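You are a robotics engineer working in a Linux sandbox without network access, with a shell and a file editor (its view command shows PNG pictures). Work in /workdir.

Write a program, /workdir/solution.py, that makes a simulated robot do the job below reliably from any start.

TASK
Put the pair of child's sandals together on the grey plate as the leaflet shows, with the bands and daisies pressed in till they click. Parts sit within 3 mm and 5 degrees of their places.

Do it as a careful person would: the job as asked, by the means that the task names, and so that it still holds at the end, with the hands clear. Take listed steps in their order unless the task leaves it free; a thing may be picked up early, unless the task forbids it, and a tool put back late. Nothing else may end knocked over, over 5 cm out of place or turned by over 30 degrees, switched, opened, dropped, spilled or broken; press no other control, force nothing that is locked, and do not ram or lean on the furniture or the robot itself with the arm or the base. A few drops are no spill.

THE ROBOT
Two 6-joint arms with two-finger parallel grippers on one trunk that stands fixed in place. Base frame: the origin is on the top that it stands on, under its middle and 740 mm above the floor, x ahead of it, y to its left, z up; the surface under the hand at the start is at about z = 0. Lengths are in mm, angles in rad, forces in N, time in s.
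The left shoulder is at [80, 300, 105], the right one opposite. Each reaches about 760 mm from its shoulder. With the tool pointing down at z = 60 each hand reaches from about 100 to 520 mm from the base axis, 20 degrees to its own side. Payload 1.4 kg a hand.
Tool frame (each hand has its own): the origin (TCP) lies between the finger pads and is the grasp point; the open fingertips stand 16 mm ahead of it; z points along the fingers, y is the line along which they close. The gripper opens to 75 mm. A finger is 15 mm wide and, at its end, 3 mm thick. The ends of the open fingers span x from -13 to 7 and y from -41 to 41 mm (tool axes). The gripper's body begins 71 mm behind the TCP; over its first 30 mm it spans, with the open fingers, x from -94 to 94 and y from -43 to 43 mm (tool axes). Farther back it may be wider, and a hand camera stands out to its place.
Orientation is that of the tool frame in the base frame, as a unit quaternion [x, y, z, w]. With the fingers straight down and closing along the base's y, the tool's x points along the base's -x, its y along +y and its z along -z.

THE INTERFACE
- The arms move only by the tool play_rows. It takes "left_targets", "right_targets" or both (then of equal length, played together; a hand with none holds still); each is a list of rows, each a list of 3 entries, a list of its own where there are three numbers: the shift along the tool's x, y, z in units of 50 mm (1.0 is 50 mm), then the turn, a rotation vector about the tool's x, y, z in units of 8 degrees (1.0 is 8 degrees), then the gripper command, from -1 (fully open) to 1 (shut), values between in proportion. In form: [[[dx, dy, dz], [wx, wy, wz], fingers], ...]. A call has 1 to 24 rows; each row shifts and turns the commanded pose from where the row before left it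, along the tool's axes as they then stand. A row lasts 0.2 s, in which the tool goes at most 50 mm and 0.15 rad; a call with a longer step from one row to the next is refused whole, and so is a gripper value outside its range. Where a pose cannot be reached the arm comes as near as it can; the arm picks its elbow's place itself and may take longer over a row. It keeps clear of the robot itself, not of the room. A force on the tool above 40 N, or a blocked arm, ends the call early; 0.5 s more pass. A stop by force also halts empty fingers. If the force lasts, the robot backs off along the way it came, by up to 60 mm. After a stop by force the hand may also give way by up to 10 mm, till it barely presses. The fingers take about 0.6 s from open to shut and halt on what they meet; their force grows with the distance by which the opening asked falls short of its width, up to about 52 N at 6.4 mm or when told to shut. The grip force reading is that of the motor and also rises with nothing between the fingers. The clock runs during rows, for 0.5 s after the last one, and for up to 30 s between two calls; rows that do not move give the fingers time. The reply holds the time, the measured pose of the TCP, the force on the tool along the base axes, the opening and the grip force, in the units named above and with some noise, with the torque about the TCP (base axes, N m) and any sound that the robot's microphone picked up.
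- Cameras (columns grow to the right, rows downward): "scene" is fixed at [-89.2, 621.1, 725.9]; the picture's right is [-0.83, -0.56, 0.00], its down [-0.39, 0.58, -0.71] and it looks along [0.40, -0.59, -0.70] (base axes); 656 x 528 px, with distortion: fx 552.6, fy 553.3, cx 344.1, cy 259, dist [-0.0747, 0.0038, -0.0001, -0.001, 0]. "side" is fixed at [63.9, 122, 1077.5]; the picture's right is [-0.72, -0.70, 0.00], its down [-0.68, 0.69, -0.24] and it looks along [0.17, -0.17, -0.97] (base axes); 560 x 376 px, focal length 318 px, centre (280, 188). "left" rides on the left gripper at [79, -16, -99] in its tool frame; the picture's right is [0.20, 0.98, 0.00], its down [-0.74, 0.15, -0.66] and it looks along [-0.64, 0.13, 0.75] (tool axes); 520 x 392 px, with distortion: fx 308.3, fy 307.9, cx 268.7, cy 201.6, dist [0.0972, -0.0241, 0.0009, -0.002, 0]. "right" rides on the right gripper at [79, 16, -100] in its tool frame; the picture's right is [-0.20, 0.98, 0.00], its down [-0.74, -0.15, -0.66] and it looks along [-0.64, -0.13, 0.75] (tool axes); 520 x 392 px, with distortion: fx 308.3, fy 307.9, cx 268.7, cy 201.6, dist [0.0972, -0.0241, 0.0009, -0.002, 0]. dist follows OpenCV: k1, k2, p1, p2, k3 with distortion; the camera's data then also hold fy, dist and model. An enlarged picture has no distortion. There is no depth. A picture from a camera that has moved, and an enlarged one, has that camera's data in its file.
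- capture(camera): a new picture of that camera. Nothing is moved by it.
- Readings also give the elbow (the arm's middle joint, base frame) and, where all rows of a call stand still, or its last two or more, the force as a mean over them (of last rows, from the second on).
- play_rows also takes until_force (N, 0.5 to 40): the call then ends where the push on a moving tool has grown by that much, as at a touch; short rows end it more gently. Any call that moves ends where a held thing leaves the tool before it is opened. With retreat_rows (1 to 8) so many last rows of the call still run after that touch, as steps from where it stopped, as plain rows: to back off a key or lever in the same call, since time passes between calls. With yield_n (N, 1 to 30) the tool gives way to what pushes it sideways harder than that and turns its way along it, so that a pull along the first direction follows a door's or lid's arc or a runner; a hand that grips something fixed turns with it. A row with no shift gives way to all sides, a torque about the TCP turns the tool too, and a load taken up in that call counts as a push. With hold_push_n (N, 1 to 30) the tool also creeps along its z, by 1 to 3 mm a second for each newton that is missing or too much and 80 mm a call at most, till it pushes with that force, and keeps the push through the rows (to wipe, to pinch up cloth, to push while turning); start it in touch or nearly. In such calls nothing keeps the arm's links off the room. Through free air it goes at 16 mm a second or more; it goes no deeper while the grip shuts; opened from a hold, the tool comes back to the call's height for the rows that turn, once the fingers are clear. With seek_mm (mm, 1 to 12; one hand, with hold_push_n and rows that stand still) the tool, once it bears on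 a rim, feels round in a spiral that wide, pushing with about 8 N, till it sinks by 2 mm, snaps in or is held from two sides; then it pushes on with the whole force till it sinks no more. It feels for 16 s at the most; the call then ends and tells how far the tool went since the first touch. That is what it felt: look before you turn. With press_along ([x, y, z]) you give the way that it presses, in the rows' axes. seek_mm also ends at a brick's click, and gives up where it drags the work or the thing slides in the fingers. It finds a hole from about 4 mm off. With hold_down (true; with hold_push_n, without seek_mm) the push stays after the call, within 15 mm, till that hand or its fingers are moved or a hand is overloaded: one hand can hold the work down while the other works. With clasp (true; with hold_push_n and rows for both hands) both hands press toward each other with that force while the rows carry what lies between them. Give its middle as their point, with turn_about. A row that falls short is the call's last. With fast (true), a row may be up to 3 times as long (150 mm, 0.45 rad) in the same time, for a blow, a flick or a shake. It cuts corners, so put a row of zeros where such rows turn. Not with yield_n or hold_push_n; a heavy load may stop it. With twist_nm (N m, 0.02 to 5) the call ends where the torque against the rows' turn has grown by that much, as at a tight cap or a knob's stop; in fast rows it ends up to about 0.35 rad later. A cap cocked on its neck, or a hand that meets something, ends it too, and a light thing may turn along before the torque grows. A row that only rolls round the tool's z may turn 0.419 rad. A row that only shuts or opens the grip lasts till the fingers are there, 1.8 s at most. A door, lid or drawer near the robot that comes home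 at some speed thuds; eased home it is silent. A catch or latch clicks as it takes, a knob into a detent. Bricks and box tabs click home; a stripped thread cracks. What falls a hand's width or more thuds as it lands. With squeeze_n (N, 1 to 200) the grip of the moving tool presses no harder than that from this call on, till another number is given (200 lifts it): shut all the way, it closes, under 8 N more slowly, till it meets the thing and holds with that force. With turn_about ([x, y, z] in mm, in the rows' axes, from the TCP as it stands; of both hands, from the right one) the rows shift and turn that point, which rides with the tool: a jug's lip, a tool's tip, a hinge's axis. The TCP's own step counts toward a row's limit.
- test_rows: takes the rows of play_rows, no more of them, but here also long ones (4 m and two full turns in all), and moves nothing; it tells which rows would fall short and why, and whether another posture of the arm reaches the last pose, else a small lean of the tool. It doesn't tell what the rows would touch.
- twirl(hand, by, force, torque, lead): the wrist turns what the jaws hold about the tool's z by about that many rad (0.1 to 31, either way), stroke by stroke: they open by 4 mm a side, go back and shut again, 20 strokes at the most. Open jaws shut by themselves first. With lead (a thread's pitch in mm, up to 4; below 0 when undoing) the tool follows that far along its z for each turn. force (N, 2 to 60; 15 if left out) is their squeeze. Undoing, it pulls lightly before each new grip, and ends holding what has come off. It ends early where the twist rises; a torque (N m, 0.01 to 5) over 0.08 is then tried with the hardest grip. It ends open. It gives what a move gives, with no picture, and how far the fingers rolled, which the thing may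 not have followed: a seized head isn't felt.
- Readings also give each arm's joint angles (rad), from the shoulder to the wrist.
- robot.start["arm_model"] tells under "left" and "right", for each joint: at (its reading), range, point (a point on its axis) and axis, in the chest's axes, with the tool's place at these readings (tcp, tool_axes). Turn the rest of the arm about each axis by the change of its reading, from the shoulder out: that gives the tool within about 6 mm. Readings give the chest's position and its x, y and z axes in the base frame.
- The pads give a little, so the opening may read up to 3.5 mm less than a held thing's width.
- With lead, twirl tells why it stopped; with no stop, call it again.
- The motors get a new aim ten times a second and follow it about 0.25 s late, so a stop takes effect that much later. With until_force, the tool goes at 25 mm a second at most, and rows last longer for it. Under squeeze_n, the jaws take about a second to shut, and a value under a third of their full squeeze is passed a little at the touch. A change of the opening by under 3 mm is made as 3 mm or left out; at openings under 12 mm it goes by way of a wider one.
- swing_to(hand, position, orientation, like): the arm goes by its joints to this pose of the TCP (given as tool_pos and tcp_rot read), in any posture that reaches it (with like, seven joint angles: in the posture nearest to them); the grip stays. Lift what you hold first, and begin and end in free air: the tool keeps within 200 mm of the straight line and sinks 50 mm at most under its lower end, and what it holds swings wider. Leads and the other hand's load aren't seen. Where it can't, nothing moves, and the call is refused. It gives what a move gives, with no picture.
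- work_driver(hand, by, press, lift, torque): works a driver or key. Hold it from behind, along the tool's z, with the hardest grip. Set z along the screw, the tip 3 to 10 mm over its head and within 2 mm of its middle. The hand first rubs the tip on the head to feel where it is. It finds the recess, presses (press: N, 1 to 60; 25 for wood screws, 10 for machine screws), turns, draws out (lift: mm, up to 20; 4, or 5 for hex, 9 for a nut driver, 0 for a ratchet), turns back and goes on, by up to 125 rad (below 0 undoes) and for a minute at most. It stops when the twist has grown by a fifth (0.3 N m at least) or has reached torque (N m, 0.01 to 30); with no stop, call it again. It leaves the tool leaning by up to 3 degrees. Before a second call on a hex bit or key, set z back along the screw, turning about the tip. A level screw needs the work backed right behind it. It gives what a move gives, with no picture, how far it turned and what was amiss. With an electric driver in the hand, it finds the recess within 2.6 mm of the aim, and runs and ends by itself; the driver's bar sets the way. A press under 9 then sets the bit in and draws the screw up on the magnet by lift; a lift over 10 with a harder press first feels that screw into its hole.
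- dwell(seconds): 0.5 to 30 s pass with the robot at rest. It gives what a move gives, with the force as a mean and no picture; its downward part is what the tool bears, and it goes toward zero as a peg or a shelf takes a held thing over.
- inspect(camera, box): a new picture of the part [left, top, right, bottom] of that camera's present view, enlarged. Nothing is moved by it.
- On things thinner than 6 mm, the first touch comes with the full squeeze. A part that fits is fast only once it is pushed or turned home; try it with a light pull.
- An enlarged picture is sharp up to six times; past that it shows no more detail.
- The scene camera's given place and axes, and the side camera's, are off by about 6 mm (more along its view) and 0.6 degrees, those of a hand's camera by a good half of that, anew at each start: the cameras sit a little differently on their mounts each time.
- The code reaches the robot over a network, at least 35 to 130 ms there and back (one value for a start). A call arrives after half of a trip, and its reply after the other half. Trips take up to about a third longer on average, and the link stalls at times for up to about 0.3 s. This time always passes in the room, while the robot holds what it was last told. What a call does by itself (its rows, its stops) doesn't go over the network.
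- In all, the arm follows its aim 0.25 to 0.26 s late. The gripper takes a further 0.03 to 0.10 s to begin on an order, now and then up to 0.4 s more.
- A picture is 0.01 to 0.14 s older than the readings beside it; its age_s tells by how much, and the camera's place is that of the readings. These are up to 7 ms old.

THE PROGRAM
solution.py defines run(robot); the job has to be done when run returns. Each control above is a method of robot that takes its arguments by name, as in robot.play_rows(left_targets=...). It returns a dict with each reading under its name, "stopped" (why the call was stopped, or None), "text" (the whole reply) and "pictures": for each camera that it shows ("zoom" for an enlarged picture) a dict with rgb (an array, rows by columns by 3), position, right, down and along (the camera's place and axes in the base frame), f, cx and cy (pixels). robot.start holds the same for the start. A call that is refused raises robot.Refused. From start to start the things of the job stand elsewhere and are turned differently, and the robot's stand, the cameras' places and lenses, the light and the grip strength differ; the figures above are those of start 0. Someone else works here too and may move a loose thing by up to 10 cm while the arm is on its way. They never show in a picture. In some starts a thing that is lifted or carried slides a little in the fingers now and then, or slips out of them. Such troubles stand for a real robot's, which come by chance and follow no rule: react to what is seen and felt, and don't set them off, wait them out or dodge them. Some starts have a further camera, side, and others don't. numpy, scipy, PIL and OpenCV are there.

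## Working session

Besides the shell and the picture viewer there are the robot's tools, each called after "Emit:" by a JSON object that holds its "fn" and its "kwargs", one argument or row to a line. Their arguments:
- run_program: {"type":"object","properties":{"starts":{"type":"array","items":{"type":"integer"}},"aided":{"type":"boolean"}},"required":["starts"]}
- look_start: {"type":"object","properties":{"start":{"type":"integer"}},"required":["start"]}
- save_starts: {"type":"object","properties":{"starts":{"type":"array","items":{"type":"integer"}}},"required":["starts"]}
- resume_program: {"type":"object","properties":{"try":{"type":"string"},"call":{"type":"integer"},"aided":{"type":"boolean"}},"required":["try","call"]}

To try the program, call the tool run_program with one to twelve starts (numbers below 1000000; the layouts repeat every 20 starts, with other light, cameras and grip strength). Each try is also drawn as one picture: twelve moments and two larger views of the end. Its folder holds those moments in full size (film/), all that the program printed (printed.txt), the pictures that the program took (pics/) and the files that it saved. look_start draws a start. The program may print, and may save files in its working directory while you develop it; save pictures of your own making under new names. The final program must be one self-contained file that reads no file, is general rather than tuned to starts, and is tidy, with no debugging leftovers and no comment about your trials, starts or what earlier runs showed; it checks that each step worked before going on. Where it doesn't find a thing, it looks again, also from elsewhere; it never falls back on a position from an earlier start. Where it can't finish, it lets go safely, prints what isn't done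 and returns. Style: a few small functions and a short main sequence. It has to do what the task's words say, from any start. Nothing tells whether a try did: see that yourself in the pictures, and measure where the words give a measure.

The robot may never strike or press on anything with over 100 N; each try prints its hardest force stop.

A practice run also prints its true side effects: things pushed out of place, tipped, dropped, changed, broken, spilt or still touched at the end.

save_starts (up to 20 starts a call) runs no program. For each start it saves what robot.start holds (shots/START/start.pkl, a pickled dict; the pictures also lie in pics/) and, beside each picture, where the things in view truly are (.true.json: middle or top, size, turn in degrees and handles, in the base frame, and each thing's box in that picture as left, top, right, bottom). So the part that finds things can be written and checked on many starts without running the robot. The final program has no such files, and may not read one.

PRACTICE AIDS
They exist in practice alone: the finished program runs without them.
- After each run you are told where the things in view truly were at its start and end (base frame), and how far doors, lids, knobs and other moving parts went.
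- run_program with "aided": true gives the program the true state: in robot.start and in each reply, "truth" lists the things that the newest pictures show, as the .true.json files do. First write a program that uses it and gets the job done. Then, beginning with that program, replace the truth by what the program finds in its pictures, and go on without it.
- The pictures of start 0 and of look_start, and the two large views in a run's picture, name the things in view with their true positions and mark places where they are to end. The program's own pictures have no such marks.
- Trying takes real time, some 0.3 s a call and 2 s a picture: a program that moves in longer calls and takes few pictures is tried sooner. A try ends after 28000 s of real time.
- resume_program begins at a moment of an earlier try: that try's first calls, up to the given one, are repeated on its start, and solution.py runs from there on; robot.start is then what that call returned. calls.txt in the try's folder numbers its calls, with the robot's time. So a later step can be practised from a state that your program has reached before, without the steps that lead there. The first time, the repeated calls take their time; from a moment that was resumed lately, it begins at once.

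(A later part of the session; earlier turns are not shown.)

View /workdir/pics/m.png

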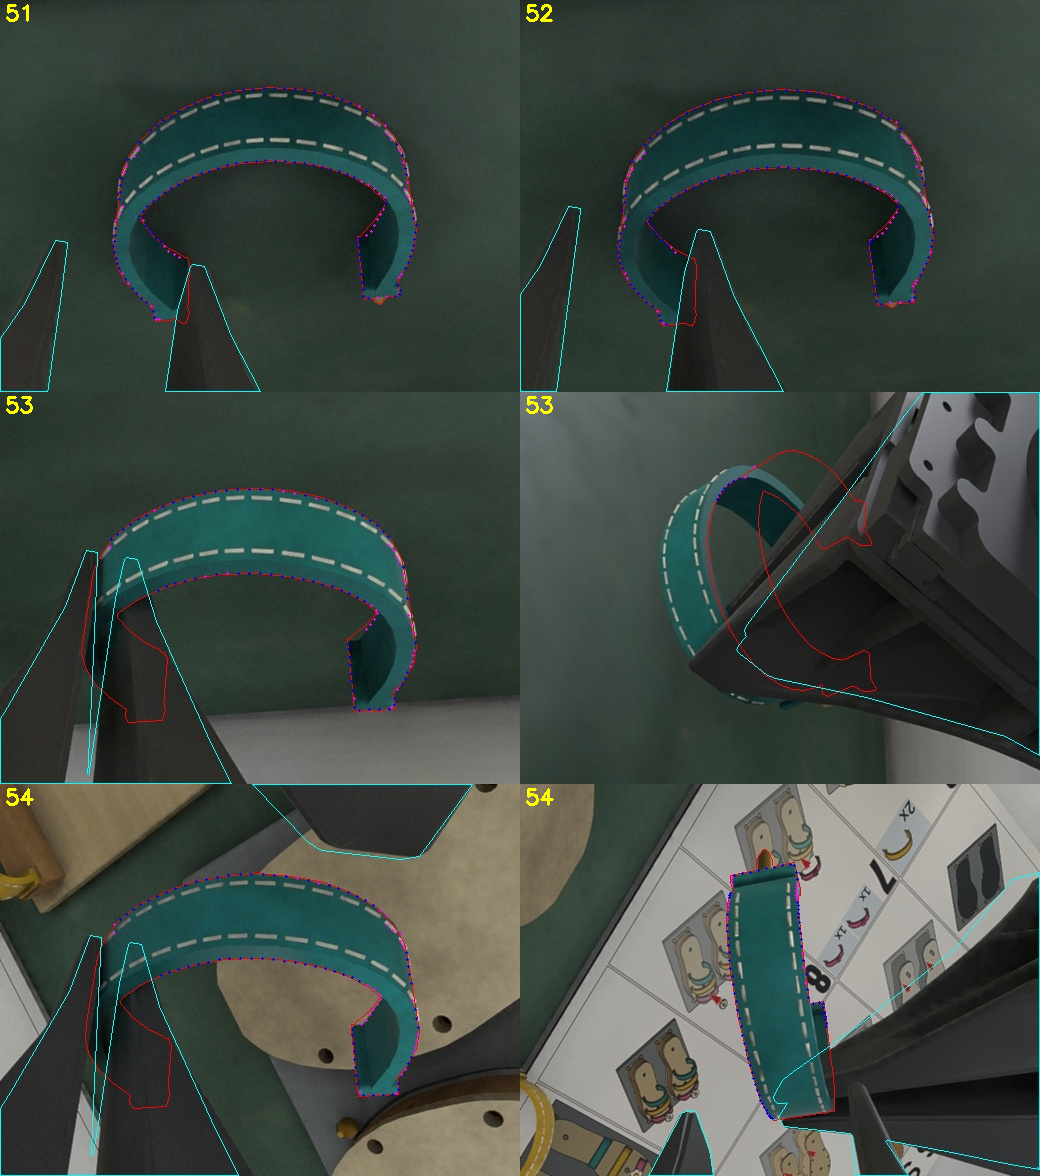

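```bash
cd /workdir; ls; ls src dev; wc -l src/*; cat dev/cfg.json; cat build.sh final.sh
```

```text
build.sh
dev
final.sh
mo.py
mont.py
mp.py
pics
pr.sh
runs
shots
show_starts.py
solution.py
src
start0
sub.py
dev:
D8.pkl
ba.pkl
band7.pkl
cal6.py
cfg.json
devrun.py
e1.py
e2.py
e3.py
e4.py
e5.py
e6.py
e7.py
e8.py
exp1.py
exp2.py
expbase.py
fake.py
final_037.py
kin.py
kin0.py
lib.py
obs.pkl
off.py
outline.pkl
sfit.py
soles.pkl
t1.py
t2.py
t3.py
t4.py
t5.py
t6.py
t7.py
t8.py
t9.py
tail.py
u1.py
u10.py
u11.py
u12.py
u2.py
u3.py
u4.py
u5.py
u6.py
u7.py
u8.py
u9.py
v1.py
v10.py
v11.py
v12.py
v13.py
v14.py
v15.py
v16.py
v17.py
v18.py
v19.py
v2.py
v20.py
v21.py
v22.py
v23.py
v24.py
v25.py
v3.py
v4.py
v5.py
v6.py
v7.py
v8.py
v9.py
w1.py
w2.py
w3.py
w4.py
w5.py
w6.py
x1.py

src:
a_kin.py
b_shapes.py
c_vision.py
d_find.py
e_robot.py
f_scene.py
g_survey.py
h_room.py
i_plan.py
j_hands.py
k_job.py
l_main.py
   136 src/a_kin.py
   219 src/b_shapes.py
   379 src/c_vision.py
   189 src/d_find.py
   125 src/e_robot.py
    74 src/f_scene.py
    91 src/g_survey.py
   142 src/h_room.py
   193 src/i_plan.py
   162 src/j_hands.py
   227 src/k_job.py
    33 src/l_main.py
  1970 total
{"cp":["038_start10",406],"last":10}
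#!/bin/bash
# usage: build.sh [dev files...]
cd /workdir; cat src/[a-z]_*.py "$@" > solution.py; python -m pyflakes solution.py 2>/dev/null | head; python -c "import ast;ast.parse(open('solution.py').read())"
#!/bin/bash
cd /workdir; cat src/[a-z]_*.py | grep -v '#D$' > solution.py; python -c "import ast;ast.parse(open('solution.py').read())"; grep -n -i -E "dbg|debug" solution.py; wc solution.py
```

```bash
cd /workdir; cat src/a_kin.py src/h_room.py src/i_plan.py
```

```text
"""Puts the pair of child's sandals together on the plate, in the order of the leaflet."""
import contextlib
import functools
import itertools

import cv2
import numpy as np
from scipy.ndimage import gaussian_filter1d
from scipy.sparse.csgraph import dijkstra
from scipy.spatial import ConvexHull, cKDTree
from scipy.spatial.transform import Rotation

# ---------------------------------------------------------------- poses (4 x 4 matrices, mm and rad)

SIDE = {'left': 1, 'right': -1}
DEGREE = np.pi / 180


def frame(rotation=np.eye(3), position=(0, 0, 0)):
    rotation, position = np.asarray(rotation), np.asarray(position)
    T = np.zeros(np.broadcast_shapes(rotation.shape[:-2], position.shape[:-1]) + (4, 4))
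    T[..., :3, :3], T[..., :3, 3], T[..., 3, 3] = rotation, position, 1
    return T


def shift(x=0., y=0., z=0.):
    return frame(position=np.stack(np.broadcast_arrays(x, y, z), -1))


def turn(axis, angle):
    i, j = {'x': (1, 2), 'y': (2, 0), 'z': (0, 1)}[axis]
    T = np.zeros(np.shape(angle) + (4, 4)) + np.eye(4)
    T[..., i, i] = T[..., j, j] = np.cos(angle)
    T[..., j, i] = np.sin(angle)
    T[..., i, j] = -T[..., j, i]
    return T


def inv(T):
    R = np.swapaxes(T[..., :3, :3], -1, -2)
    return frame(R, -(R @ T[..., :3, 3:])[..., 0])


def nudge(v):
    return frame(Rotation.from_rotvec(np.array(v[3:], float)).as_matrix(), v[:3])


def six(T):
    """The shift and the rotation vector of a pose."""
    return np.r_[T[:3, 3], Rotation.from_matrix(T[:3, :3]).as_rotvec()]


def apply(T, points):
    points = np.asarray(points, float)
    return points @ np.swapaxes(T[..., :3, :3], -1, -2) + (T[..., None, :3, 3] if T.ndim > 2 else T[:3, 3])


def length(v):
    return np.linalg.norm(v, axis=-1)


def unit(v):
    return v / (length(v)[..., None] + 1e-12)


def twists(T):
    """How shifts and turns along a frame's own axes move things in the base frame."""
    R = T[:3, :3]
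    return np.block([[R, np.cross(T[:3, 3], R.T).T], [np.zeros((3, 3)), R]])


# ---------------------------------------------------------------- the arms' kinematics

LIMITS = np.array([[-2.583, 3.019], [-1.535, 2.059], [0.40, 3.054], [-1.535, 1.535], [0.035, 3.106], [-2.059, 2.059]])
UPPER_ARM, FOREARM, WRIST, TIP = 264.05, (245., 60.), 74., 16.
FLANGE = shift(166.3, 0, -44) @ turn('y', np.pi / 2)
LIMB, LIMBS = 42, ((1, [(0, 0, 140), (0, 0, 200), (0, 0, 264)]), (2, [(x, 0, 60) for x in (50, 100, 150, 200, 245)]),
                   (3, [(40, 0, 30), (74, 0, 10), (74, 0, 55)]))
STIFFNESS, FLEX = np.array([250, 420, 400, 13, 14, 12]) * 1000, .3
MASSES = ((1, (0, 0, 132), 1.), (2, (122, 0, 50), .8), (3, (50, 0, 0), .4), (4, (0, 0, 0), .35), (5, (70, 0, -10), .6))


def links(side, q):
    """The frames of the six joints and of the tool."""
    s, q = SIDE[side], np.moveaxis(q, -1, 0)
    steps = [shift(60, 300 * s, 105) @ turn('z', -s * q[0]), shift(20) @ turn('y', q[1]),
             shift(z=UPPER_ARM) @ turn('y', q[2] - np.pi / 2), shift(FOREARM[0], 0, FOREARM[1]) @ turn('y', q[3]),
             shift(WRIST) @ turn('z', s * (q[4] - np.pi / 2)), turn('x', -s * q[5]), FLANGE]
    return list(itertools.accumulate(steps, np.matmul))


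def inverse(side, T):
    """The joint angles for tool poses; not a number where a pose is too far away."""
    s, F = SIDE[side], T @ inv(FLANGE)
    x, y, z = np.moveaxis(F[..., :3, 3] - (60, 300 * s, 105), -1, 0)
    azimuth = np.arctan2(y, x)
    R = turn('z', -azimuth) @ F
    pitch, yaw = np.arctan2(-R[..., 2, 0], R[..., 0, 0]), np.arcsin(np.clip(R[..., 1, 0], -1, 1))
    pitch = np.where(pitch < -np.pi / 2, pitch + 2 * np.pi, pitch)
    roll = np.arctan2(-R[..., 1, 2], R[..., 1, 1])
    out, up, fore = np.hypot(x, y) - 20 - WRIST * np.cos(pitch), z + WRIST * np.sin(pitch), np.hypot(*FOREARM)
    c = (out ** 2 + up ** 2 - UPPER_ARM ** 2 - fore ** 2) / (2 * UPPER_ARM * fore)
    bend = np.arccos(np.where(abs(c) <= 1, c, np.nan))
    shoulder = np.arctan2(out, up) - np.arctan2(fore * np.sin(bend), UPPER_ARM + fore * c)
    elbow = bend + np.arctan2(FOREARM[1], FOREARM[0])
    return np.stack([-s * azimuth, shoulder, elbow, pitch - shoulder - elbow + np.pi / 2,
                     s * yaw + np.pi / 2, -s * roll], -1)


def slack(q):
    """How far the nearest joint is from its end."""
    return np.nan_to_num(np.minimum(q - LIMITS[:, 0], LIMITS[:, 1] - q).min(-1), nan=-1.)


def joint_twists(side, q):
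    s = SIDE[side]
    axes = zip(links(side, q), (2, 1, 1, 1, 2, 0), (-s, 1, 1, 1, s, -s))
    return np.array([sign * np.r_[np.cross(T[:3, 3], T[:3, i]), T[:3, i]] for T, i, sign in axes]).T


def way_of_giving(side, q):
    """How the fingertips move for each mm by which a push from below lifts them."""
    J = joint_twists(side, q)
    moves = J[:3] + np.cross(J[3:].T, apply(links(side, q)[-1], (0, 0, TIP))).T
    x, y, z = moves @ (moves[2] / STIFFNESS)
    return np.r_[np.clip(np.array([x, y]) / (z + FLEX), -.5, .5), 1]


def weight_torques(side, q):
    frames, J = links(side, q), joint_twists(side, q)
    torques = np.zeros(6)
    for k, centre, mass in MASSES:
        rise = J[2] + np.cross(J[3:].T, apply(frames[k], centre))[:, 2]
        torques[:k + 1] -= 0.00981 * mass * rise[:k + 1]
    return torques



# ---------------------------------------------------------------- keeping clear

FINE, COARSE = 1, 5
SWEEP = (560, 560, 480, 330, 260, 170)


@functools.cache
def gripper_skin(side, opening):
    """Points on a gripper: close together on the fingertips, wide apart on the rest."""
    def skin(pieces, spacing):
        faces = [piece[corners] for piece in pieces for corners in ConvexHull(piece).simplices]
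        return thin_out(np.vstack([fill(face, spacing) for face in faces]), spacing)

    pieces = gripper_pieces(side, opening)
    tips, rest = skin([pieces[0], pieces[3]], 2.5), skin(pieces[1:3] + pieces[4:], 8)
    return np.vstack([tips, rest[rest[:, 2] > -14]]), rest[rest[:, 2] <= -14]


def gripper_balls(side, T, opening):
    return list(zip([apply(T, points) for points in gripper_skin(side, int(opening + .9))], (FINE, COARSE)))


def arm_balls(arm, angles, opening, load=None):
    """An arm and what it holds as groups of balls: their centres and their radius."""
    tool = arm.base() @ links(arm.side, angles)[-1]
    carried = [(apply(tool @ load.pose.T, some(load.shape.cloud, 400)), COARSE)] if load else []
    return gripper_balls(arm.side, tool, opening) + [(arm.limbs(angles), LIMB)] + carried


def folded(side, angles):
    """Whether the hand's camera comes too near its own forearm."""
    frames = links(side, angles)
    return length(apply(frames[2], LIMBS[1][1]) - apply(frames[-1], [(88, -16 * SIDE[side], -110)])).min(-1) < 75


class Balls:
    """Groups of balls that stand still."""

    def __init__(self, groups):
        self.trees = [(cKDTree(centres), radius) for centres, radius in groups]

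    def hits(self, points, radius):
        hit = np.zeros(points.shape[:-1], bool)
        for tree, own in self.trees:
            reach = radius + own + 2
            near = ((points > tree.mins - reach) & (points < tree.maxes + reach)).all(-1)
            hit[near] |= tree.query(points[near], distance_upper_bound=reach)[0] < reach
        return hit


class Relief:
    """How high things stand over the table, for each square mm."""
    CORNER, SIZE = np.array([-250, -850]), np.array([1100, 1700])

    def __init__(self, bodies):
        clouds = [apply(body.where(), body.shape.cloud) for body in bodies if not body.holder]
        wall = along(np.array([165, -900, 700]), np.array([165, 900, 700]), 1)
        clouds += [apply(body.pose.T, wall) for body in bodies if body.kind == 'leaflet']
        clouds += [at_height(circle(55, 200) + (x, y), top) for x, y, top in ((0, 0, 900), (60, 300, 140), (60, -300, 140))]
        points, heights = np.vstack(clouds), np.zeros(self.SIZE, np.float32)
        np.maximum.at(heights, self.cells(points), points[:, 2])
        self.widened = {0: cv2.morphologyEx(heights, cv2.MORPH_CLOSE, np.ones((6, 6), np.uint8)[1:, 1:])}

    def cells(self, points):
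        return tuple(np.clip(points[..., k] - self.CORNER[k], 0, self.SIZE[k] - 1).astype(int) for k in (0, 1))

    def under(self, points, radius):
        if radius not in self.widened:
            self.widened[radius] = cv2.dilate(self.widened[0], np.ones((2 * radius + 1,) * 2, np.uint8))
        return self.widened[radius][self.cells(points)]

    def hits(self, points, radius):
        return points[..., 2] < self.under(points, radius) + radius - FINE


def clear_of(obstacles, groups, extra=0):
    """For each of many postures, whether its balls touch none of the obstacles."""
    clear = np.ones(len(groups[0][0]), bool)
    for obstacle, (centres, radius) in itertools.product(obstacles, groups):
        clear[clear] = ~obstacle.hits(centres[clear], radius + extra).any(-1)
    return clear


def free_way(arm, start, end, obstacles, opening, load):
    """Joint angles that lead from start to end, with the more room to spare the farther they are from both; or None."""
    def free(steps):
        away = np.minimum(length((steps - start) * SWEEP), length((steps - end) * SWEEP))
        clear = (away < 50) | ~folded(arm.side, steps) & (arm.slack(steps) > .03)
        for beyond, extra in ((110, 9), (60, 4), (15, 0)):
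            i = np.flatnonzero(clear & (away > beyond))
            clear[i], away[i] = clear_of(obstacles, arm_balls(arm, steps[i], opening, load), extra), 0
        return clear

    random, ends = np.random.default_rng(0), np.array([start, end])
    raised = np.vstack([ends + by * np.array([0, -1, .5, 0, 0, 0]) for by in (.1, .2, .45)])
    stops = np.vstack([raised, inverse(arm.side, links(arm.side, ends)[-1] @ shift(z=-30)), REST,
                       np.tile(raised, (4, 1)) + random.normal(0, .15, (24, 6)), raised.mean(0) + random.normal(0, .4, (40, 6))])
    stops = stops[arm.slack(stops) > .03]
    stops, checked = np.vstack([ends, stops[free(stops)]]), set()
    costs = length((stops[:, None] - stops) * SWEEP) + 60
    for _ in range(250):
        way, towards = [0], dijkstra(costs, indices=1, return_predecessors=True)[1]
        while way[-1] > 1 or len(way) == 1:
            way.append(towards[way[-1]])
        if way[-1] < 0:
            return None
        for a, b in zip(way, way[1:]):
            steps = np.linspace(stops[a], stops[b], int(costs[a, b] / 12))
            if (a, b) not in checked and not (free(steps[::4]).all() and free(steps).all()):
                costs[a, b] = costs[b, a] = np.inf
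                break
            checked.add((a, b))
        else:
            return list(stops[way[1:]])
    return None


def vantage(arm, now, points, obstacles, screens, distances, other_eyes=()):
    """Free joint angles, the best first, from which a hand's camera sees the points past the screens, unlike other eyes."""
    random, n, middle = np.random.default_rng(0), 4000, points.mean(0)
    distance, tilt = random.uniform(*distances, n), np.arccos(random.uniform(.3, 1, n))
    cameras = (shift(*middle) @ turn('z', random.uniform(0, 2 * np.pi, n)) @ turn('y', np.pi - tilt)
               @ turn('z', random.uniform(0, 2 * np.pi, n)) @ shift(z=-distance) @ turn('x', random.uniform(-.35, 0, n)))
    angles = arm.angles(cameras @ inv(arm.mount.T))
    keep = np.flatnonzero((arm.slack(angles) > .08) & ~folded(arm.side, angles))[:600]
    cameras, angles, eyes = cameras[keep], angles[keep], cameras[keep, :3, 3]
    u, v, depth = np.moveaxis(apply(inv(cameras), points), -1, 0)
    seen = (abs(u) < .75 * depth) & (v > -.58 * depth) & (v < .25 * depth) & ((v < -.12 * depth) | (abs(u) < .2 * depth))
    lines = points[:, None] + unit(eyes[:, None] - points)[:, :, None] * np.arange(12, 170, 6.)[:, None]
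    for screen in screens:
        seen &= ~screen.hits(lines, 0).any(-1)
    limbs = arm.limbs(angles)[:, None] - eyes[:, None, None]
    rays = unit(points - eyes[:, None])[:, :, None]
    seen &= ((length(np.cross(limbs, rays)) > LIMB) | ((limbs * rays).sum(-1) < 0)).all(-1)
    grazing = 2.5 * ramp(unit(eyes - middle)[:, 2], .65, .3)
    alike = sum(ramp(unit(eyes - middle) @ unit(eye - middle), .4, 1) for eye in other_eyes)
    cost = 3 * (1 - seen.mean(1)) + 1.5 * alike + grazing + length(eyes - middle) / 300 + .05 * length(angles - now)
    for room, i in itertools.product((22, 13), np.argsort(cost)):
        if seen[i].mean() > .3 and clear_of(obstacles, arm_balls(arm, angles[i:i + 1], 75), room)[0]:
            yield angles[i]


# ---------------------------------------------------------------- choosing how to hold a part

STAND_OFF = 35
SYMMETRY = {'daisy': 6, **dict.fromkeys(BANDS, 2), **dict.fromkeys(SOLES, 1)}
ENTRY = {'tread': 8, 'cork': 19, 'footbed': 5, 'daisy': DAISY_PEG, **dict.fromkeys(BANDS, PEG_LENGTH)}
PARTED = {'instep': 10, 'middle': 10, 'toe': 6, 'daisy': 0}
UP = np.array([0, 0, 1.])
SKEWS = [(shift(z=12) @ nudge((0, 0, 0, x, 0, z)) @ shift(z=-12), cost)
         for turns, cost in (([(0, 0)], 0), (circle(.22, 8), 1.6), (circle(.45, 12), 5)) for x, z in turns]


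def grips(kind, side):
    """Where fingers may close on a part: place, closing axis, approach, depth in the hand, width, opening, cost, fit for pressing."""
    if kind in SOLES:
        closing, lowest = (-.1 * SIDE[side], 1, 0), {'tread': .7, 'cork': 3, 'footbed': -1}[kind]
        for x, rise in itertools.product((-34, -46), (0, 1.5, 3)):
            yield (x, SIDE[side] * (6.6 + .1 * x), lowest + rise), closing, -UP, TIP, 55.7, 71, .4 * rise - .005 * x, True
    elif kind == 'daisy':
        for k, (depth, opening, cost) in itertools.product(range(6), ((11, 38, 0), (13, 38, .3), (13.5, 32, 2))):
            closing = turn('z', k * np.pi / 6)[:3, 0]
            yield UP * DAISY_THICKNESS / 2, closing, -UP, depth, 22.9 + 1.9 * (k % 2), opening, cost + k % 2, True
    else:
        line, normals = arch(kind, side, 13)
        across = np.cross((line[-1] - line[0]), UP)
        for place, normal in zip(line[1:-1], normals[1:-1]):
            for depth, opening, cost in ((7, 31, .4), (11, 31, .65), (12.5, 24, 2)):
                yield place, across, -normal, depth, BAND_WIDTH, opening, cost + .03 * abs(place[1]), abs(place[1]) < 12
            for depth, opening, cost in ((11, 21, .55), (14, 21, .7), (17, 15, 3)):
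                yield place, normal, (1, 0, 0), depth, BAND_WALL, opening, cost, False


def in_the_way(points, width, opening):
    """Whether points, given in the tool's frame, lie where the fingers come in or close."""
    x, y, z = np.moveaxis(points, -1, 0)
    front, back, thick = [np.interp(z, FINGER[::-1, 0], FINGER[::-1, k]) for k in (1, 2, 4)]
    beside = (abs(y) > max(width / 2 + 1.8, 6.5)) & (abs(y) < opening / 2 + thick + 2.5)
    return ((beside & (z < TIP + 1.5) & (x < front + 1.5) & (x > back - 1.5)) | (z < -55)).any(-1)


class Grasps:
    """All ways to hold a part: the tool's poses in the part's frame, with the openings to come and to leave with."""

    def __init__(self, body):
        leans = np.arange(-24, 25, 8) if body.kind in SOLES else np.arange(-180, 180, 15)
        turns = (turn('y', leans * DEGREE)[:, None] @ turn('z', np.array([0, np.pi]))).reshape(-1, 4, 4)
        found = []
        for place, closing, approach, depth, width, opening, cost, presses in grips(body.kind, body.side):
            y = unit(np.array(closing, float))
            x = unit(np.cross(y, approach))
            poses = frame(np.c_[x, y, np.cross(x, y)], place) @ turns @ shift(z=-depth)
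            for T, points in zip(poses, apply(inv(poses), some(body.shape.cloud, 500))):
                if body.kind not in BANDS or not in_the_way(points, width, opening):
                    stand_off = max(STAND_OFF, TIP + 12 - points[abs(points[:, 0] + 5) < 22, 2].min())
                    found.append((T, shift(z=-stand_off), width, opening, cost, presses, place))
        self.poses, self.back, self.widths, self.openings, self.costs, self.presses, self.places = map(np.array, zip(*found))
        self.before, self.releases = self.poses @ self.back, np.maximum(self.openings - 5, self.widths + 6)


def difficulty(arm, relief, poses, openings, rise, steepest, reserve=.06, before=None):
    """What speaks against tool poses, from which the tool also has to draw back and to rise; infinite if much."""
    ways = [arm.angles(T) for T in (poses, poses @ shift(z=-STAND_OFF) if before is None else before, shift(z=rise) @ poses)]
    spare, tilt = np.min([arm.slack(angles) for angles in ways], 0), np.arccos(np.clip(-poses[:, 2, 2], -1, 1))
    costs = np.full(len(poses), np.inf)
    for opening in np.unique(openings):
        i = np.flatnonzero((spare > reserve) & (tilt < steepest * DEGREE) & (openings == opening) & ~folded(arm.side, ways[0]))
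        for angles in ways[:2]:
            i = i[clear_of([relief], arm_balls(arm, angles[i], opening))]
        tips = gripper_balls(arm.side, poses[i], opening)[0][0]
        narrow = sum((tips[..., 2] < relief.under(tips, radius)).any(-1) for radius in (3, 5))
        costs[i] = (tilt[i] / (.7 * steepest * DEGREE)) ** 2 + .04 / spare[i] + .5 * narrow
    return costs


class Planner:
    """Finds the grasps by which one part gets from where it is into its place."""

    def __init__(self, rig, body, goal, relief):
        self.arms, self.body, self.relief, self.grasps = rig.arms, body, relief, Grasps(body)
        self.goals = goal @ turn('z', np.arange(SYMMETRY[body.kind]) * 2 * np.pi / SYMMETRY[body.kind])
        usable = np.flatnonzero(self.grasps.presses)
        self.fitting = {side: np.full(len(self.grasps.poses), np.inf) for side in SIDE}
        for side in SIDE:
            self.fitting[side][usable] = self.fit_costs(side, self.grasps.poses[usable], usable).min(0)

    def fit_costs(self, side, poses, i, raised=2, steepest=46, reserve=.08):
        """For each of the part's equal places, what speaks against setting it in with these grasps."""
        limits = self.grasps.releases[i], ENTRY[self.body.kind] + 25, steepest, reserve
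        return np.array([difficulty(self.arms[side], self.relief, shift(z=raised) @ goal @ poses, *limits)
                         for goal in self.goals]) + self.grasps.costs[i]

    def pick_costs(self, side, T, skew=np.eye(4)):
        grasps, poses = self.grasps, T @ self.grasps.poses @ skew
        return difficulty(self.arms[side], self.relief, poses, grasps.openings, 30, 85, before=poses @ grasps.back) + grasps.costs

    def nearest_goal(self, side, held, i):
        """Which of the equal places suits a part that is held so, or None."""
        costs = self.fit_costs(side, held[None], [i], 4, 58, .03)[:, 0]
        return int(costs.argmin()) if self.grasps.presses[i] and np.isfinite(costs.min()) else None

    def meeting(self, giver, held, i, j):
        """A pose of the part in free air at which the other hand can take it with grasp j, or None."""
        random, n = np.random.default_rng(0), 2500
        poses = frame(Rotation.random(n, random_state=0).as_matrix(), random.uniform((220, -100, 120), (400, 100, 230), (n, 3)))
        giving, taking = self.arms[giver], self.arms[other(giver)]
        ways = [(arm, arm.angles(poses @ G), self.grasps.openings[k]) for arm, G, k in (
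            (giving, held, i), (giving, held @ shift(z=-STAND_OFF), i), (taking, self.grasps.poses[j], j), (taking, self.grasps.before[j], j))]
        spare = np.min([arm.slack(angles) for arm, angles, _ in ways], 0)
        for k in np.argsort(poses[:, 2, 3] / 600 - np.minimum(spare, .35))[:12]:
            balls = [arm_balls(arm, angles[k:k + 1], opening) for arm, angles, opening in ways]
            if (spare[k] > .1 and not any(folded(arm.side, angles[k]) for arm, angles, _ in ways)
                    and all(clear_of([self.relief], groups, 12)[0] for groups in balls)
                    and clear_of([Balls((centres[0], radius) for centres, radius in balls[0])], balls[2])[0]):
                return poses[k]
        return None

    def takeovers(self, giver, held, i, costs, tries):
        """The grasps of the other hand, the cheapest first, that leave room for the giving one, each with a meeting."""
        grasps, giving = self.grasps, Balls(gripper_balls(giver, held, self.grasps.openings[i]))
        facing = grasps.poses[:, :3, 2] @ held[:3, 2]
        apart = (facing < .5) & ((length(grasps.places - grasps.places[i]) > 16) | (self.body.kind == 'daisy'))
        order = np.flatnonzero(apart & np.isfinite(costs))
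        for j in order[np.argsort(costs[order])][:tries]:
            if clear_of([giving], gripper_balls(other(giver), between(grasps.before[j], grasps.poses[j], 4), grasps.openings[j]), 1).all():
                meeting = self.meeting(giver, held, i, j)
                if meeting is not None:
                    yield j, meeting

    def handover(self, giver, held, i, twice=True):
        """The other hand's grasp and the meeting, on the way to a grasp that sets the part in; or None."""
        taker = other(giver)
        for step in self.takeovers(giver, held, i, self.fitting[taker], 40):
            return step
        away = np.random.default_rng(0).random(len(self.grasps.costs)) + self.grasps.presses * (self.body.kind in BANDS)
        for j, meeting in itertools.islice(self.takeovers(giver, held, i, away, 200 * twice), 12):
            if self.handover(taker, self.grasps.poses[j], j, False):
                return j, meeting
        return None

    def pick(self, shunned=()):
        """The hand and the grasp to pick the part up with, and how much askew to come if there is no room to come straight."""
        sole, T = self.body.kind in SOLES, self.body.pose.T
        costs = {side: np.array([self.pick_costs(side, T, skew) + cost for skew, cost in SKEWS[:1 if sole else None]]) for side in SIDE}
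        for side, i in shunned:
            costs[side] += 2 * (length(self.grasps.poses[:, :3, 3] - self.grasps.poses[i, :3, 3]) < 6)
        picks = sorted((cost + min(self.fitting[side][i], 4 + 4 * sole), side, i)
                       for side in SIDE for i, cost in enumerate(costs[side].min(0)) if np.isfinite(cost))
        for twice, (_, side, i) in itertools.product((False, True), picks[:80]):
            if sole or np.isfinite(self.fitting[side][i]) or self.handover(side, self.grasps.poses[i], i, twice):
                return side, i, SKEWS[costs[side][:, i].argmin()][0]
        raise Trouble('no grasp reaches it')

    def pressing(self):
        """The hand to push the part down with, and its pose around the crown.

        A loose band leans over if the soft wrist swerves. So the wrist belongs right over the fingertips,
        and these side by side across the band."""
        grid = itertools.product(range(-24, 25, 2), (0, -3, 3, -7, 7, -12, 12, -18, 18), range(0, 360, 30))
        sideways, forward, roll = np.array(list(grid)).T * DEGREE
        leans = frame(self.goals[0, :3, :3]) @ turn('y', forward) @ turn('x', np.pi + sideways) @ turn('z', roll)
        touches = leans @ shift(x=np.clip(50 * leans[:, 2, 0], -5, 5), z=-TIP)
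        crown, options = apply(self.body.pose.T, self.body.shape.crown), []
        for side, arm in self.arms.items():
            poses = shift(*crown) @ touches
            wrists = (arm.base() @ links(side, np.nan_to_num(arm.angles(poses)))[3])[:, :2, 3]
            costs = difficulty(arm, self.relief, poses, np.full(len(poses), PARTED[self.body.kind]), 30, 35)
            costs += length(wrists - crown[:2]) / 15 + 8 * abs(forward) + 2 * abs(np.cos(roll))
            options.append((costs.min() + length(crown - arm.foot[:3, 3]) / 300, side, touches[costs.argmin()]))
        cost, side, touch = min(options)
        if np.isinf(cost):
            raise Trouble('no hand reaches it')
        return side, touch

    def resting_place(self, side, held, i):
        """A low pose on an even spot at which to put the part down, if possible so that it can then be set in."""
        random, n, sole = np.random.default_rng(0), 6000, self.body.kind in SOLES
        spins = turn('z', random.uniform(0, 2 * np.pi, (2, n)))
        lying = np.eye(4) if sole else turn('y', np.pi - random.uniform(0, 1, n)) @ spins[1] @ frame(held[:3, :3].T)
        poses = shift(*random.uniform((150, -330), (430, 330), (n, 2)).T) @ spins[0] @ lying
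        points = apply(poses, some(self.body.shape.cloud, 150))
        ground, height = self.relief.under(points, 5 if sole else 20), points[..., 2].mean(1) - points[..., 2].min(1)
        poses[:, 2, 3] += (ground - points[..., 2]).max(1)
        uneven = ground.max(1) - ground.mean(1) + 2 * np.maximum(ground.max(1) - 17, 0) + .3 * height
        order = np.argsort(uneven + 99 * (self.arms[side].slack(self.arms[side].angles(poses @ held)) < .06))[:400]
        costs = difficulty(self.arms[side], self.relief, shift(z=2) @ poses[order] @ held, self.grasps.openings[[i] * 400], 40, 85)
        poses = poses[order[np.isfinite(costs)]]
        for T in poses[:150]:
            if any(np.isfinite(self.pick_costs(hand, shift(z=1) @ T) + self.fitting[hand]).any() for hand in SIDE):
                return T
        if not len(poses):
            raise Trouble('there is no room to put it down')
        return poses[0]
```

```bash
cd /workdir; cat src/e_robot.py src/f_scene.py src/g_survey.py
```

```text
# ---------------------------------------------------------------- moving and looking

DEAD_BAND = np.array([.5, 3, 1.2, 6.2, 7, 7]) / 1000
OUT_OF_REACH = 'a place is out of reach'


class Trouble(Exception):
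    """A step that did not work."""


def other(side):
    return 'left' if side == 'right' else 'right'


def angles_read(reply, side):
    return np.array(reply[side + '_joint angles'])[[0, 1, 3, 4, 5, 6]]


def between(A, B, n):
    """Poses on the straight way from A to B, without A."""
    way, shares = six(inv(A) @ B), np.arange(1, n + 1) / n
    return np.array([A @ nudge(way * share) for share in shares])


def rows_needed(poses, step):
    moves = np.array([six(T) for T in inv(poses[:-1]) @ poses[1:]])
    return int(len(moves) * max(length(moves[:, :3]).max() / step, length(moves[:, 3:]).max() / .14)) + 1


def lag_after(lag, commands):
    """How far each joint's command lies ahead of its reading, held back by friction, after it followed these commands."""
    commands = np.nan_to_num(commands)
    for step in np.diff(commands, axis=0):
        lag = np.clip(lag + step, -DEAD_BAND, DEAD_BAND)
    return lag + .33 * np.clip(commands[-1] - lag, -.015, .015)


class Rig:
    """The robot and its latest readings. It is given true poses and joint angles, not those that its motors read."""

    def __init__(self, robot):
        self.robot, self.postures = robot, {}
        self.lenses = {side: robot.start['pictures'][side] for side in SIDE}
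        self.arms = {side: Arm(side, inv(links(side, angles_read(robot.start, side))[-1]) @ camera_pose(lens))
                     for side, lens in self.lenses.items()}
        self.fingers, self.balance = dict.fromkeys(SIDE, -1.), dict.fromkeys(SIDE, 1.)
        self.lag, self.clicks = dict.fromkeys(SIDE, np.zeros(6)), 0
        self.read(robot.start)

    def read(self, reply):
        self.reply, self.postures = reply, dict(self.postures)
        self.clicks += any(sound in str(reply.get('heard')) for sound in ('snap', 'click'))
        for side, arm in self.arms.items():
            q, opening, before = angles_read(reply, side), reply[side + '_grip_width'], self.postures.get(side)
            if not before or abs(q - before.q).max() > .0015 or abs(opening - before.opening) > .5:
                self.postures[side] = Posture(arm, q, opening, before)

    def tool(self, side):
        return self.postures[side].tool()

    def opening(self, side):
        return self.reply[side + '_grip_width']

    def reading_for(self, side, angles):
        return angles - self.arms[side].bend(angles) - self.postures[side].play.value

    def commanded(self, side):
        return angles_read(self.reply, side) + self.lag[side]

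    def play(self, side, poses, **options):
        """Plays rows from the commanded pose through the poses, and tells why the robot stopped, if it did."""
        poses = np.array([links(side, self.commanded(side))[-1], *poses])
        moves = [six(T) for T in inv(poses[:-1]) @ poses[1:]]
        rows = [[list(move[:3] / 50), list(move[3:] / DEGREE / 8), self.fingers[side]] for move in moves]
        for first in range(0, len(rows), 24):
            self.read(self.robot.play_rows(**{side + '_targets': rows[first:first + 24]}, **options))
            if self.reply['stopped']:
                self.lag[side] = np.zeros(6)
                return self.reply['stopped']
        self.stay(side)
        self.lag[side] = lag_after(self.lag[side], inverse(side, poses) - angles_read(self.reply, side))
        return None

    def swing(self, side, path):
        """Moves by the joints through a list of joint angles."""
        corners, way = [self.commanded(side)] + [self.reading_for(side, angles) for angles in path], []
        for a, b in zip(corners, corners[1:]):
            way += list(np.linspace(a, b, rows_needed(links(side, np.linspace(a, b, 9))[-1], 45) + 1)[1:])
        return self.play(side, links(side, np.array(way))[-1])

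    def go(self, side, T, step=15, **options):
        """Moves a tool straight to a pose as far as it reaches, by so many mm a row at most, and tells why it fell short."""
        way = self.arms[side].angles(between(self.tool(side), T, 10))
        reached = np.flatnonzero(self.arms[side].slack(way) > 0)
        if not len(reached):
            return OUT_OF_REACH
        now, aim = angles_read(self.reply, side), self.reading_for(side, way[reached[-1]])
        lead = np.where(abs(aim - now) > .0015, DEAD_BAND * np.sign(aim - now), self.lag[side])
        ends = links(side, np.array([self.commanded(side), aim + lead]))[-1]
        return self.play(side, between(*ends, rows_needed(ends, step)), **options) or (OUT_OF_REACH if reached[-1] < 9 else None)

    def stay(self, side, **options):
        self.read(self.robot.play_rows(**{side + '_targets': [[[0, 0, 0], [0, 0, 0], self.fingers[side]]]}, **options))

    def set_fingers(self, side, opening, **options):
        self.fingers[side] = float(np.clip(1 - opening / 37.5, -1, 1))
        self.stay(side, **options)
        if not opening:
            self.stay(side)

    def look(self, side, points=None):
        """A picture of a hand's camera, enlarged around the points if some are given."""
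        if points is None:
            reply = self.robot.capture(camera=side)
        else:
            lens = self.lenses[side]
            size = np.array(lens['rgb'].shape[1::-1])
            local = apply(inv(self.tool(side) @ self.arms[side].mount.T), points)
            uv = np.clip(local[:, :2] / local[:, 2:].clip(10) * lens['f'] + (lens['cx'], lens['cy']), 0, size)
            half = size / 2 * np.clip(((np.ptp(uv, axis=0) + 24) / size).max(), .25, 1)
            middle = np.clip((uv.min(0) + uv.max(0)) / 2, half, size - half)
            reply = self.robot.inspect(camera=side, box=[int(round(v)) for v in (*(middle - half), *(middle + half))])
        return View(next(iter(reply['pictures'].values())), side, self.postures, self.balance[side])


# ---------------------------------------------------------------- what is where

SOLES, BANDS = tuple(THICKNESS), tuple(ARCHES)
ORDER = (*SOLES, *BANDS, 'daisy')
UNSEEN = -1000


class Scene:
    """The bodies whose poses are known."""

    def __init__(self, shapes, bodies):
        self.shapes, self.bodies = shapes, {(body.kind, body.side): body for body in bodies}

    def add(self, kind, side, T):
        self.bodies[kind, side] = Body(kind, side, self.shapes[(kind, side) if side else kind], T)
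        return self.bodies[kind, side]

    def others(self, *bodies):
        return [body for body in self.bodies.values() if body not in bodies]

    def covers(self, view, body):
        """The bodies that may hide this one: flat ones that lie higher, and small ones that are nearer."""
        def rank(one):
            centre = apply(one.where(view.postures), one.shape.centre)
            return 2000 - length(centre - view.camera()[:3, 3]) if one.kind in COLOURS else centre[2]

        return [one for one in self.others(body) if one.kind not in ('board', 'leaflet') and rank(one) > rank(body) + 1]

    def watch(self, views, bodies):
        return [(view, body, view.clear(self.covers(view, body))) for view in views for body in bodies if view.sees(body)]

    def guesses(self, body, views, near):
        """Poses in which the pictures may show a body, in groups from the nearest place to the farthest."""
        def by_distance(places):
            return sorted(places, key=lambda place: length((place[:2, 3] if place.ndim > 1 else place[:2]) - near[:2]))

        solid = [one for one in self.others(body) if one.kind in SOLES + ('leaflet',)]
        if body.kind in COLOURS:
            alike = [one for one in self.others(body) if one.kind == body.kind]
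            colour, areas = COLOURS[body.kind], (100, 800 if body.kind == 'daisy' else 3000)
            for place in by_distance(list(colour_places(views, colour, areas, alike + [self.bodies['leaflet', None]]))[:8]):
                patches = patches_around(views, body, place, alike)
                yield likely_poses(patches, body.shape.coloured.cloud, place) if patches else []
        elif body.kind == 'tread':
            matches = match_outline(views, 'white', body.shape.rims[0][1], 18, np.arange(0, 360, 4), solid, 4.)
            yield [T @ shift(z=-THICKNESS['tread']) for _, T in matches[:4]]
        elif body.kind == 'plate':
            yield [T for colour, rim in body.shape.rims
                   for _, T in match_outline(views, colour, rim, PLATE_TOP, np.arange(-40, 41, 2), solid)[:2]]
        else:
            found = [sighting.body for view in views for sighting in holed_soles(view, self.shapes)]
            yield [one.pose.T for one in found if (one.kind, one.side) == (body.kind, body.side)][:3]

    def best_fit(self, body, views, guesses):
        """Fits a body from each guess in turn; returns the best fit's share and number of agreeing edges, and its pose."""
        known, fits = body.pose, []
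        for T in guesses:
            body.pose = Pose(T, LEVEL if body.kind == 'plate' else spread(10, 15))
            reaches = (5, 3, 2, 1.2) if body.kind in COLOURS else (12, 9, 6, 4, 2.5, 1.5)
            fits.append((*support(track(self.watch(views, [body]), [body.pose], reaches), body), body.pose.T))
        body.pose = known
        if DEBUG: print('      ', body.kind, body.side, [(np.round(f[:2], 2).tolist(), f[2][:3,3].round().tolist()) for f in fits])  #D
        return max(fits, key=lambda fit: fit[0] * fit[1], default=(0, 0, known.T))

    def find(self, body, views):
        """Searches the pictures for a body, first near where it was, and sets its pose; tells whether it was found."""
        for guesses in self.guesses(body, views, body.pose.T[:3, 3]):
            share, count, T = self.best_fit(body, views, guesses)
            if share > .5 and count > 40:
                body.pose.set(T, FREE)
                return True
        return False


# ---------------------------------------------------------------- the first look round

REST = np.array([0, -.2, 1.9, 1.3, 1.57, 0])
ROUND = np.array([(-.8, -.42, 2.04, 1.34, 1.01, 1.71), (-.63, .34, 1.2, 1.4, 1.02, 1.88), (-.14, -.57, 2.05, 1.37, .88, 1.8),
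                  (.27, -.14, 1.67, 1.24, .94, 1.86), (.11, .1, 1.19, 1.41, 1.03, .69), (.6, .6, .95, 1.45, 1.5, 1.8),
                  (.75, .1, 1.6, 1.4, 1.57, .4), (1.25, .1, 1.48, 1.38, 2.27, -1.63), (.97, -.18, 1.85, 1.37, 2.47, -1.76),
                  (-.07, .15, 1.29, 1.16, 2.19, -1.44), (.2, -.26, 1.98, 1.37, 2.25, -1.65), REST])


def look_round(rig, aside=0.):
    """Pictures from high over the work, with colours balanced on the grey fingers."""
    views = []
    for side in SIDE:
        rig.fingers[side] = 1.
        rig.swing(side, [REST])
    for side in SIDE:
        own = []
        for q in ROUND:
            rig.swing(side, [q + (aside, 0, 0, 0, 0, 0)])
            own.append(rig.look(side))
        grey = np.array([np.median(view.rgb[250:330, 240:300], (0, 1)) for view in own])
        rig.balance[side] = np.median(grey[:, 1:2] / grey, 0).astype(np.float32)
        for view in own:
            view.rgb *= rig.balance[side]
        views += own
    return views


def look_at_fingers(rig, shapes):
    """Enlarged pictures of each hand's fingertips at several openings."""
    watched = []
    for side, opening in itertools.product(SIDE, (15, 45, 75)):
        rig.set_fingers(side, opening)
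        tips = [Body('finger', side, shapes[sign], shift(y=sign * .507 * rig.opening(side))) for sign in (1, -1)]
        view = rig.look(side, np.vstack([apply(rig.tool(side) @ tip.pose.T, tip.shape.rims[0][1][:, 0]) for tip in tips]))
        for tip in tips:
            tip.holder = side
            watched.append((view, tip, 1 - grow(view.blind, 3)))
    return watched


def calibrate(rig, shapes, views, fingers):
    """Fits the arms, the cork platforms, the footbeds and the plate to the pictures; returns the bodies that they show."""
    sightings, soles = [sighting for view in views for sighting in holed_soles(view, shapes)], {}
    for sighting in sightings:
        T, key = sighting.body.pose.T, (sighting.body.kind, sighting.body.side)
        level = shift(*T[:2, 3], RAIL_TOP) @ turn('z', np.arctan2(T[1, 0], T[0, 0]))
        sighting.body = soles.setdefault(key, Body(*key, shapes[key], level, LEVEL))
    unknowns = [unknown for arm in rig.arms.values() for unknown in arm.unknowns()] + plays(views)
    for lenience in (70, 24, 7, 2.5):
        solve(sightings, unknowns + [body.pose for body in soles.values()], lenience)
    matches = [match_outline([view for view in views if view.side == side], 'dark', shapes['plate'].rims[0][1],
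                             PLATE_TOP, np.arange(-16, 17, 2))[0] for side in SIDE]
    bodies = [*soles.values(), Body('plate', None, shapes['plate'], max(matches, key=lambda match: match[0])[1], LEVEL)]
    watched = [(view, body, clear) for view in views for clear in [view.clear()] for body in bodies if view.sees(body)]
    sightings = track(watched + fingers, unknowns + [body.pose for body in bodies], (16, 11, 8, 5, 3, 2, 1.2, .8))
    dbg('calibrated', [(body.kind, np.round(support(sightings, body), 2).tolist()) for body in bodies])  #D
    return [body for body in bodies if support(sightings, body)[0] > .3]


def leaflet_poses(views):
    """Poses that the leaflet may have, the best first, from its lower edge."""
    edge = painted_rim(rectangle(0, 1, -210, 210), 0, 5)
    matches = match_outline(views, 'pale', edge[edge[:, 2, 0] < -.5], 0, np.arange(-9, 10, 1.5))
    return [T @ shift(z=4.5) for _, T in matches if T[0, 3] > 430]


def find_fixtures(rig, shapes):
    """Looks round, if need be again from other places, till it knows the plate, the leaflet and both boards."""
    for aside in (0, .12, -.12):
        views = look_round(rig, aside)
        scene = Scene(shapes, calibrate(rig, shapes, views, look_at_fingers(rig, shapes)))
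        for T in leaflet_poses(views)[:1]:
            scene.add('leaflet', None, T)
        for (kind, across), side in itertools.product((('footbed', -100), ('cork', 0)), SIDE):
            if (kind, side) in scene.bodies:
                scene.add('board', side, scene.bodies[kind, side].pose.T @ shift(y=SIDE[side] * across))
        if {('plate', None), ('leaflet', None), ('board', 'left'), ('board', 'right')} <= set(scene.bodies):
            return scene, views
    raise Trouble('the plate, the leaflet or a parts board is nowhere to be seen')


def survey(rig):
    """Finds what lies on the table; a part that is not seen now is searched for when its turn comes."""
    scene, views = find_fixtures(rig, make_shapes())
    for kind, side in itertools.product(ORDER, SIDE):
        if (kind, side) not in scene.bodies:
            scene.find(scene.add(kind, side, scene.bodies['board', side].pose.T @ shift(170, 0, UNSEEN)), views)
    return scene
```

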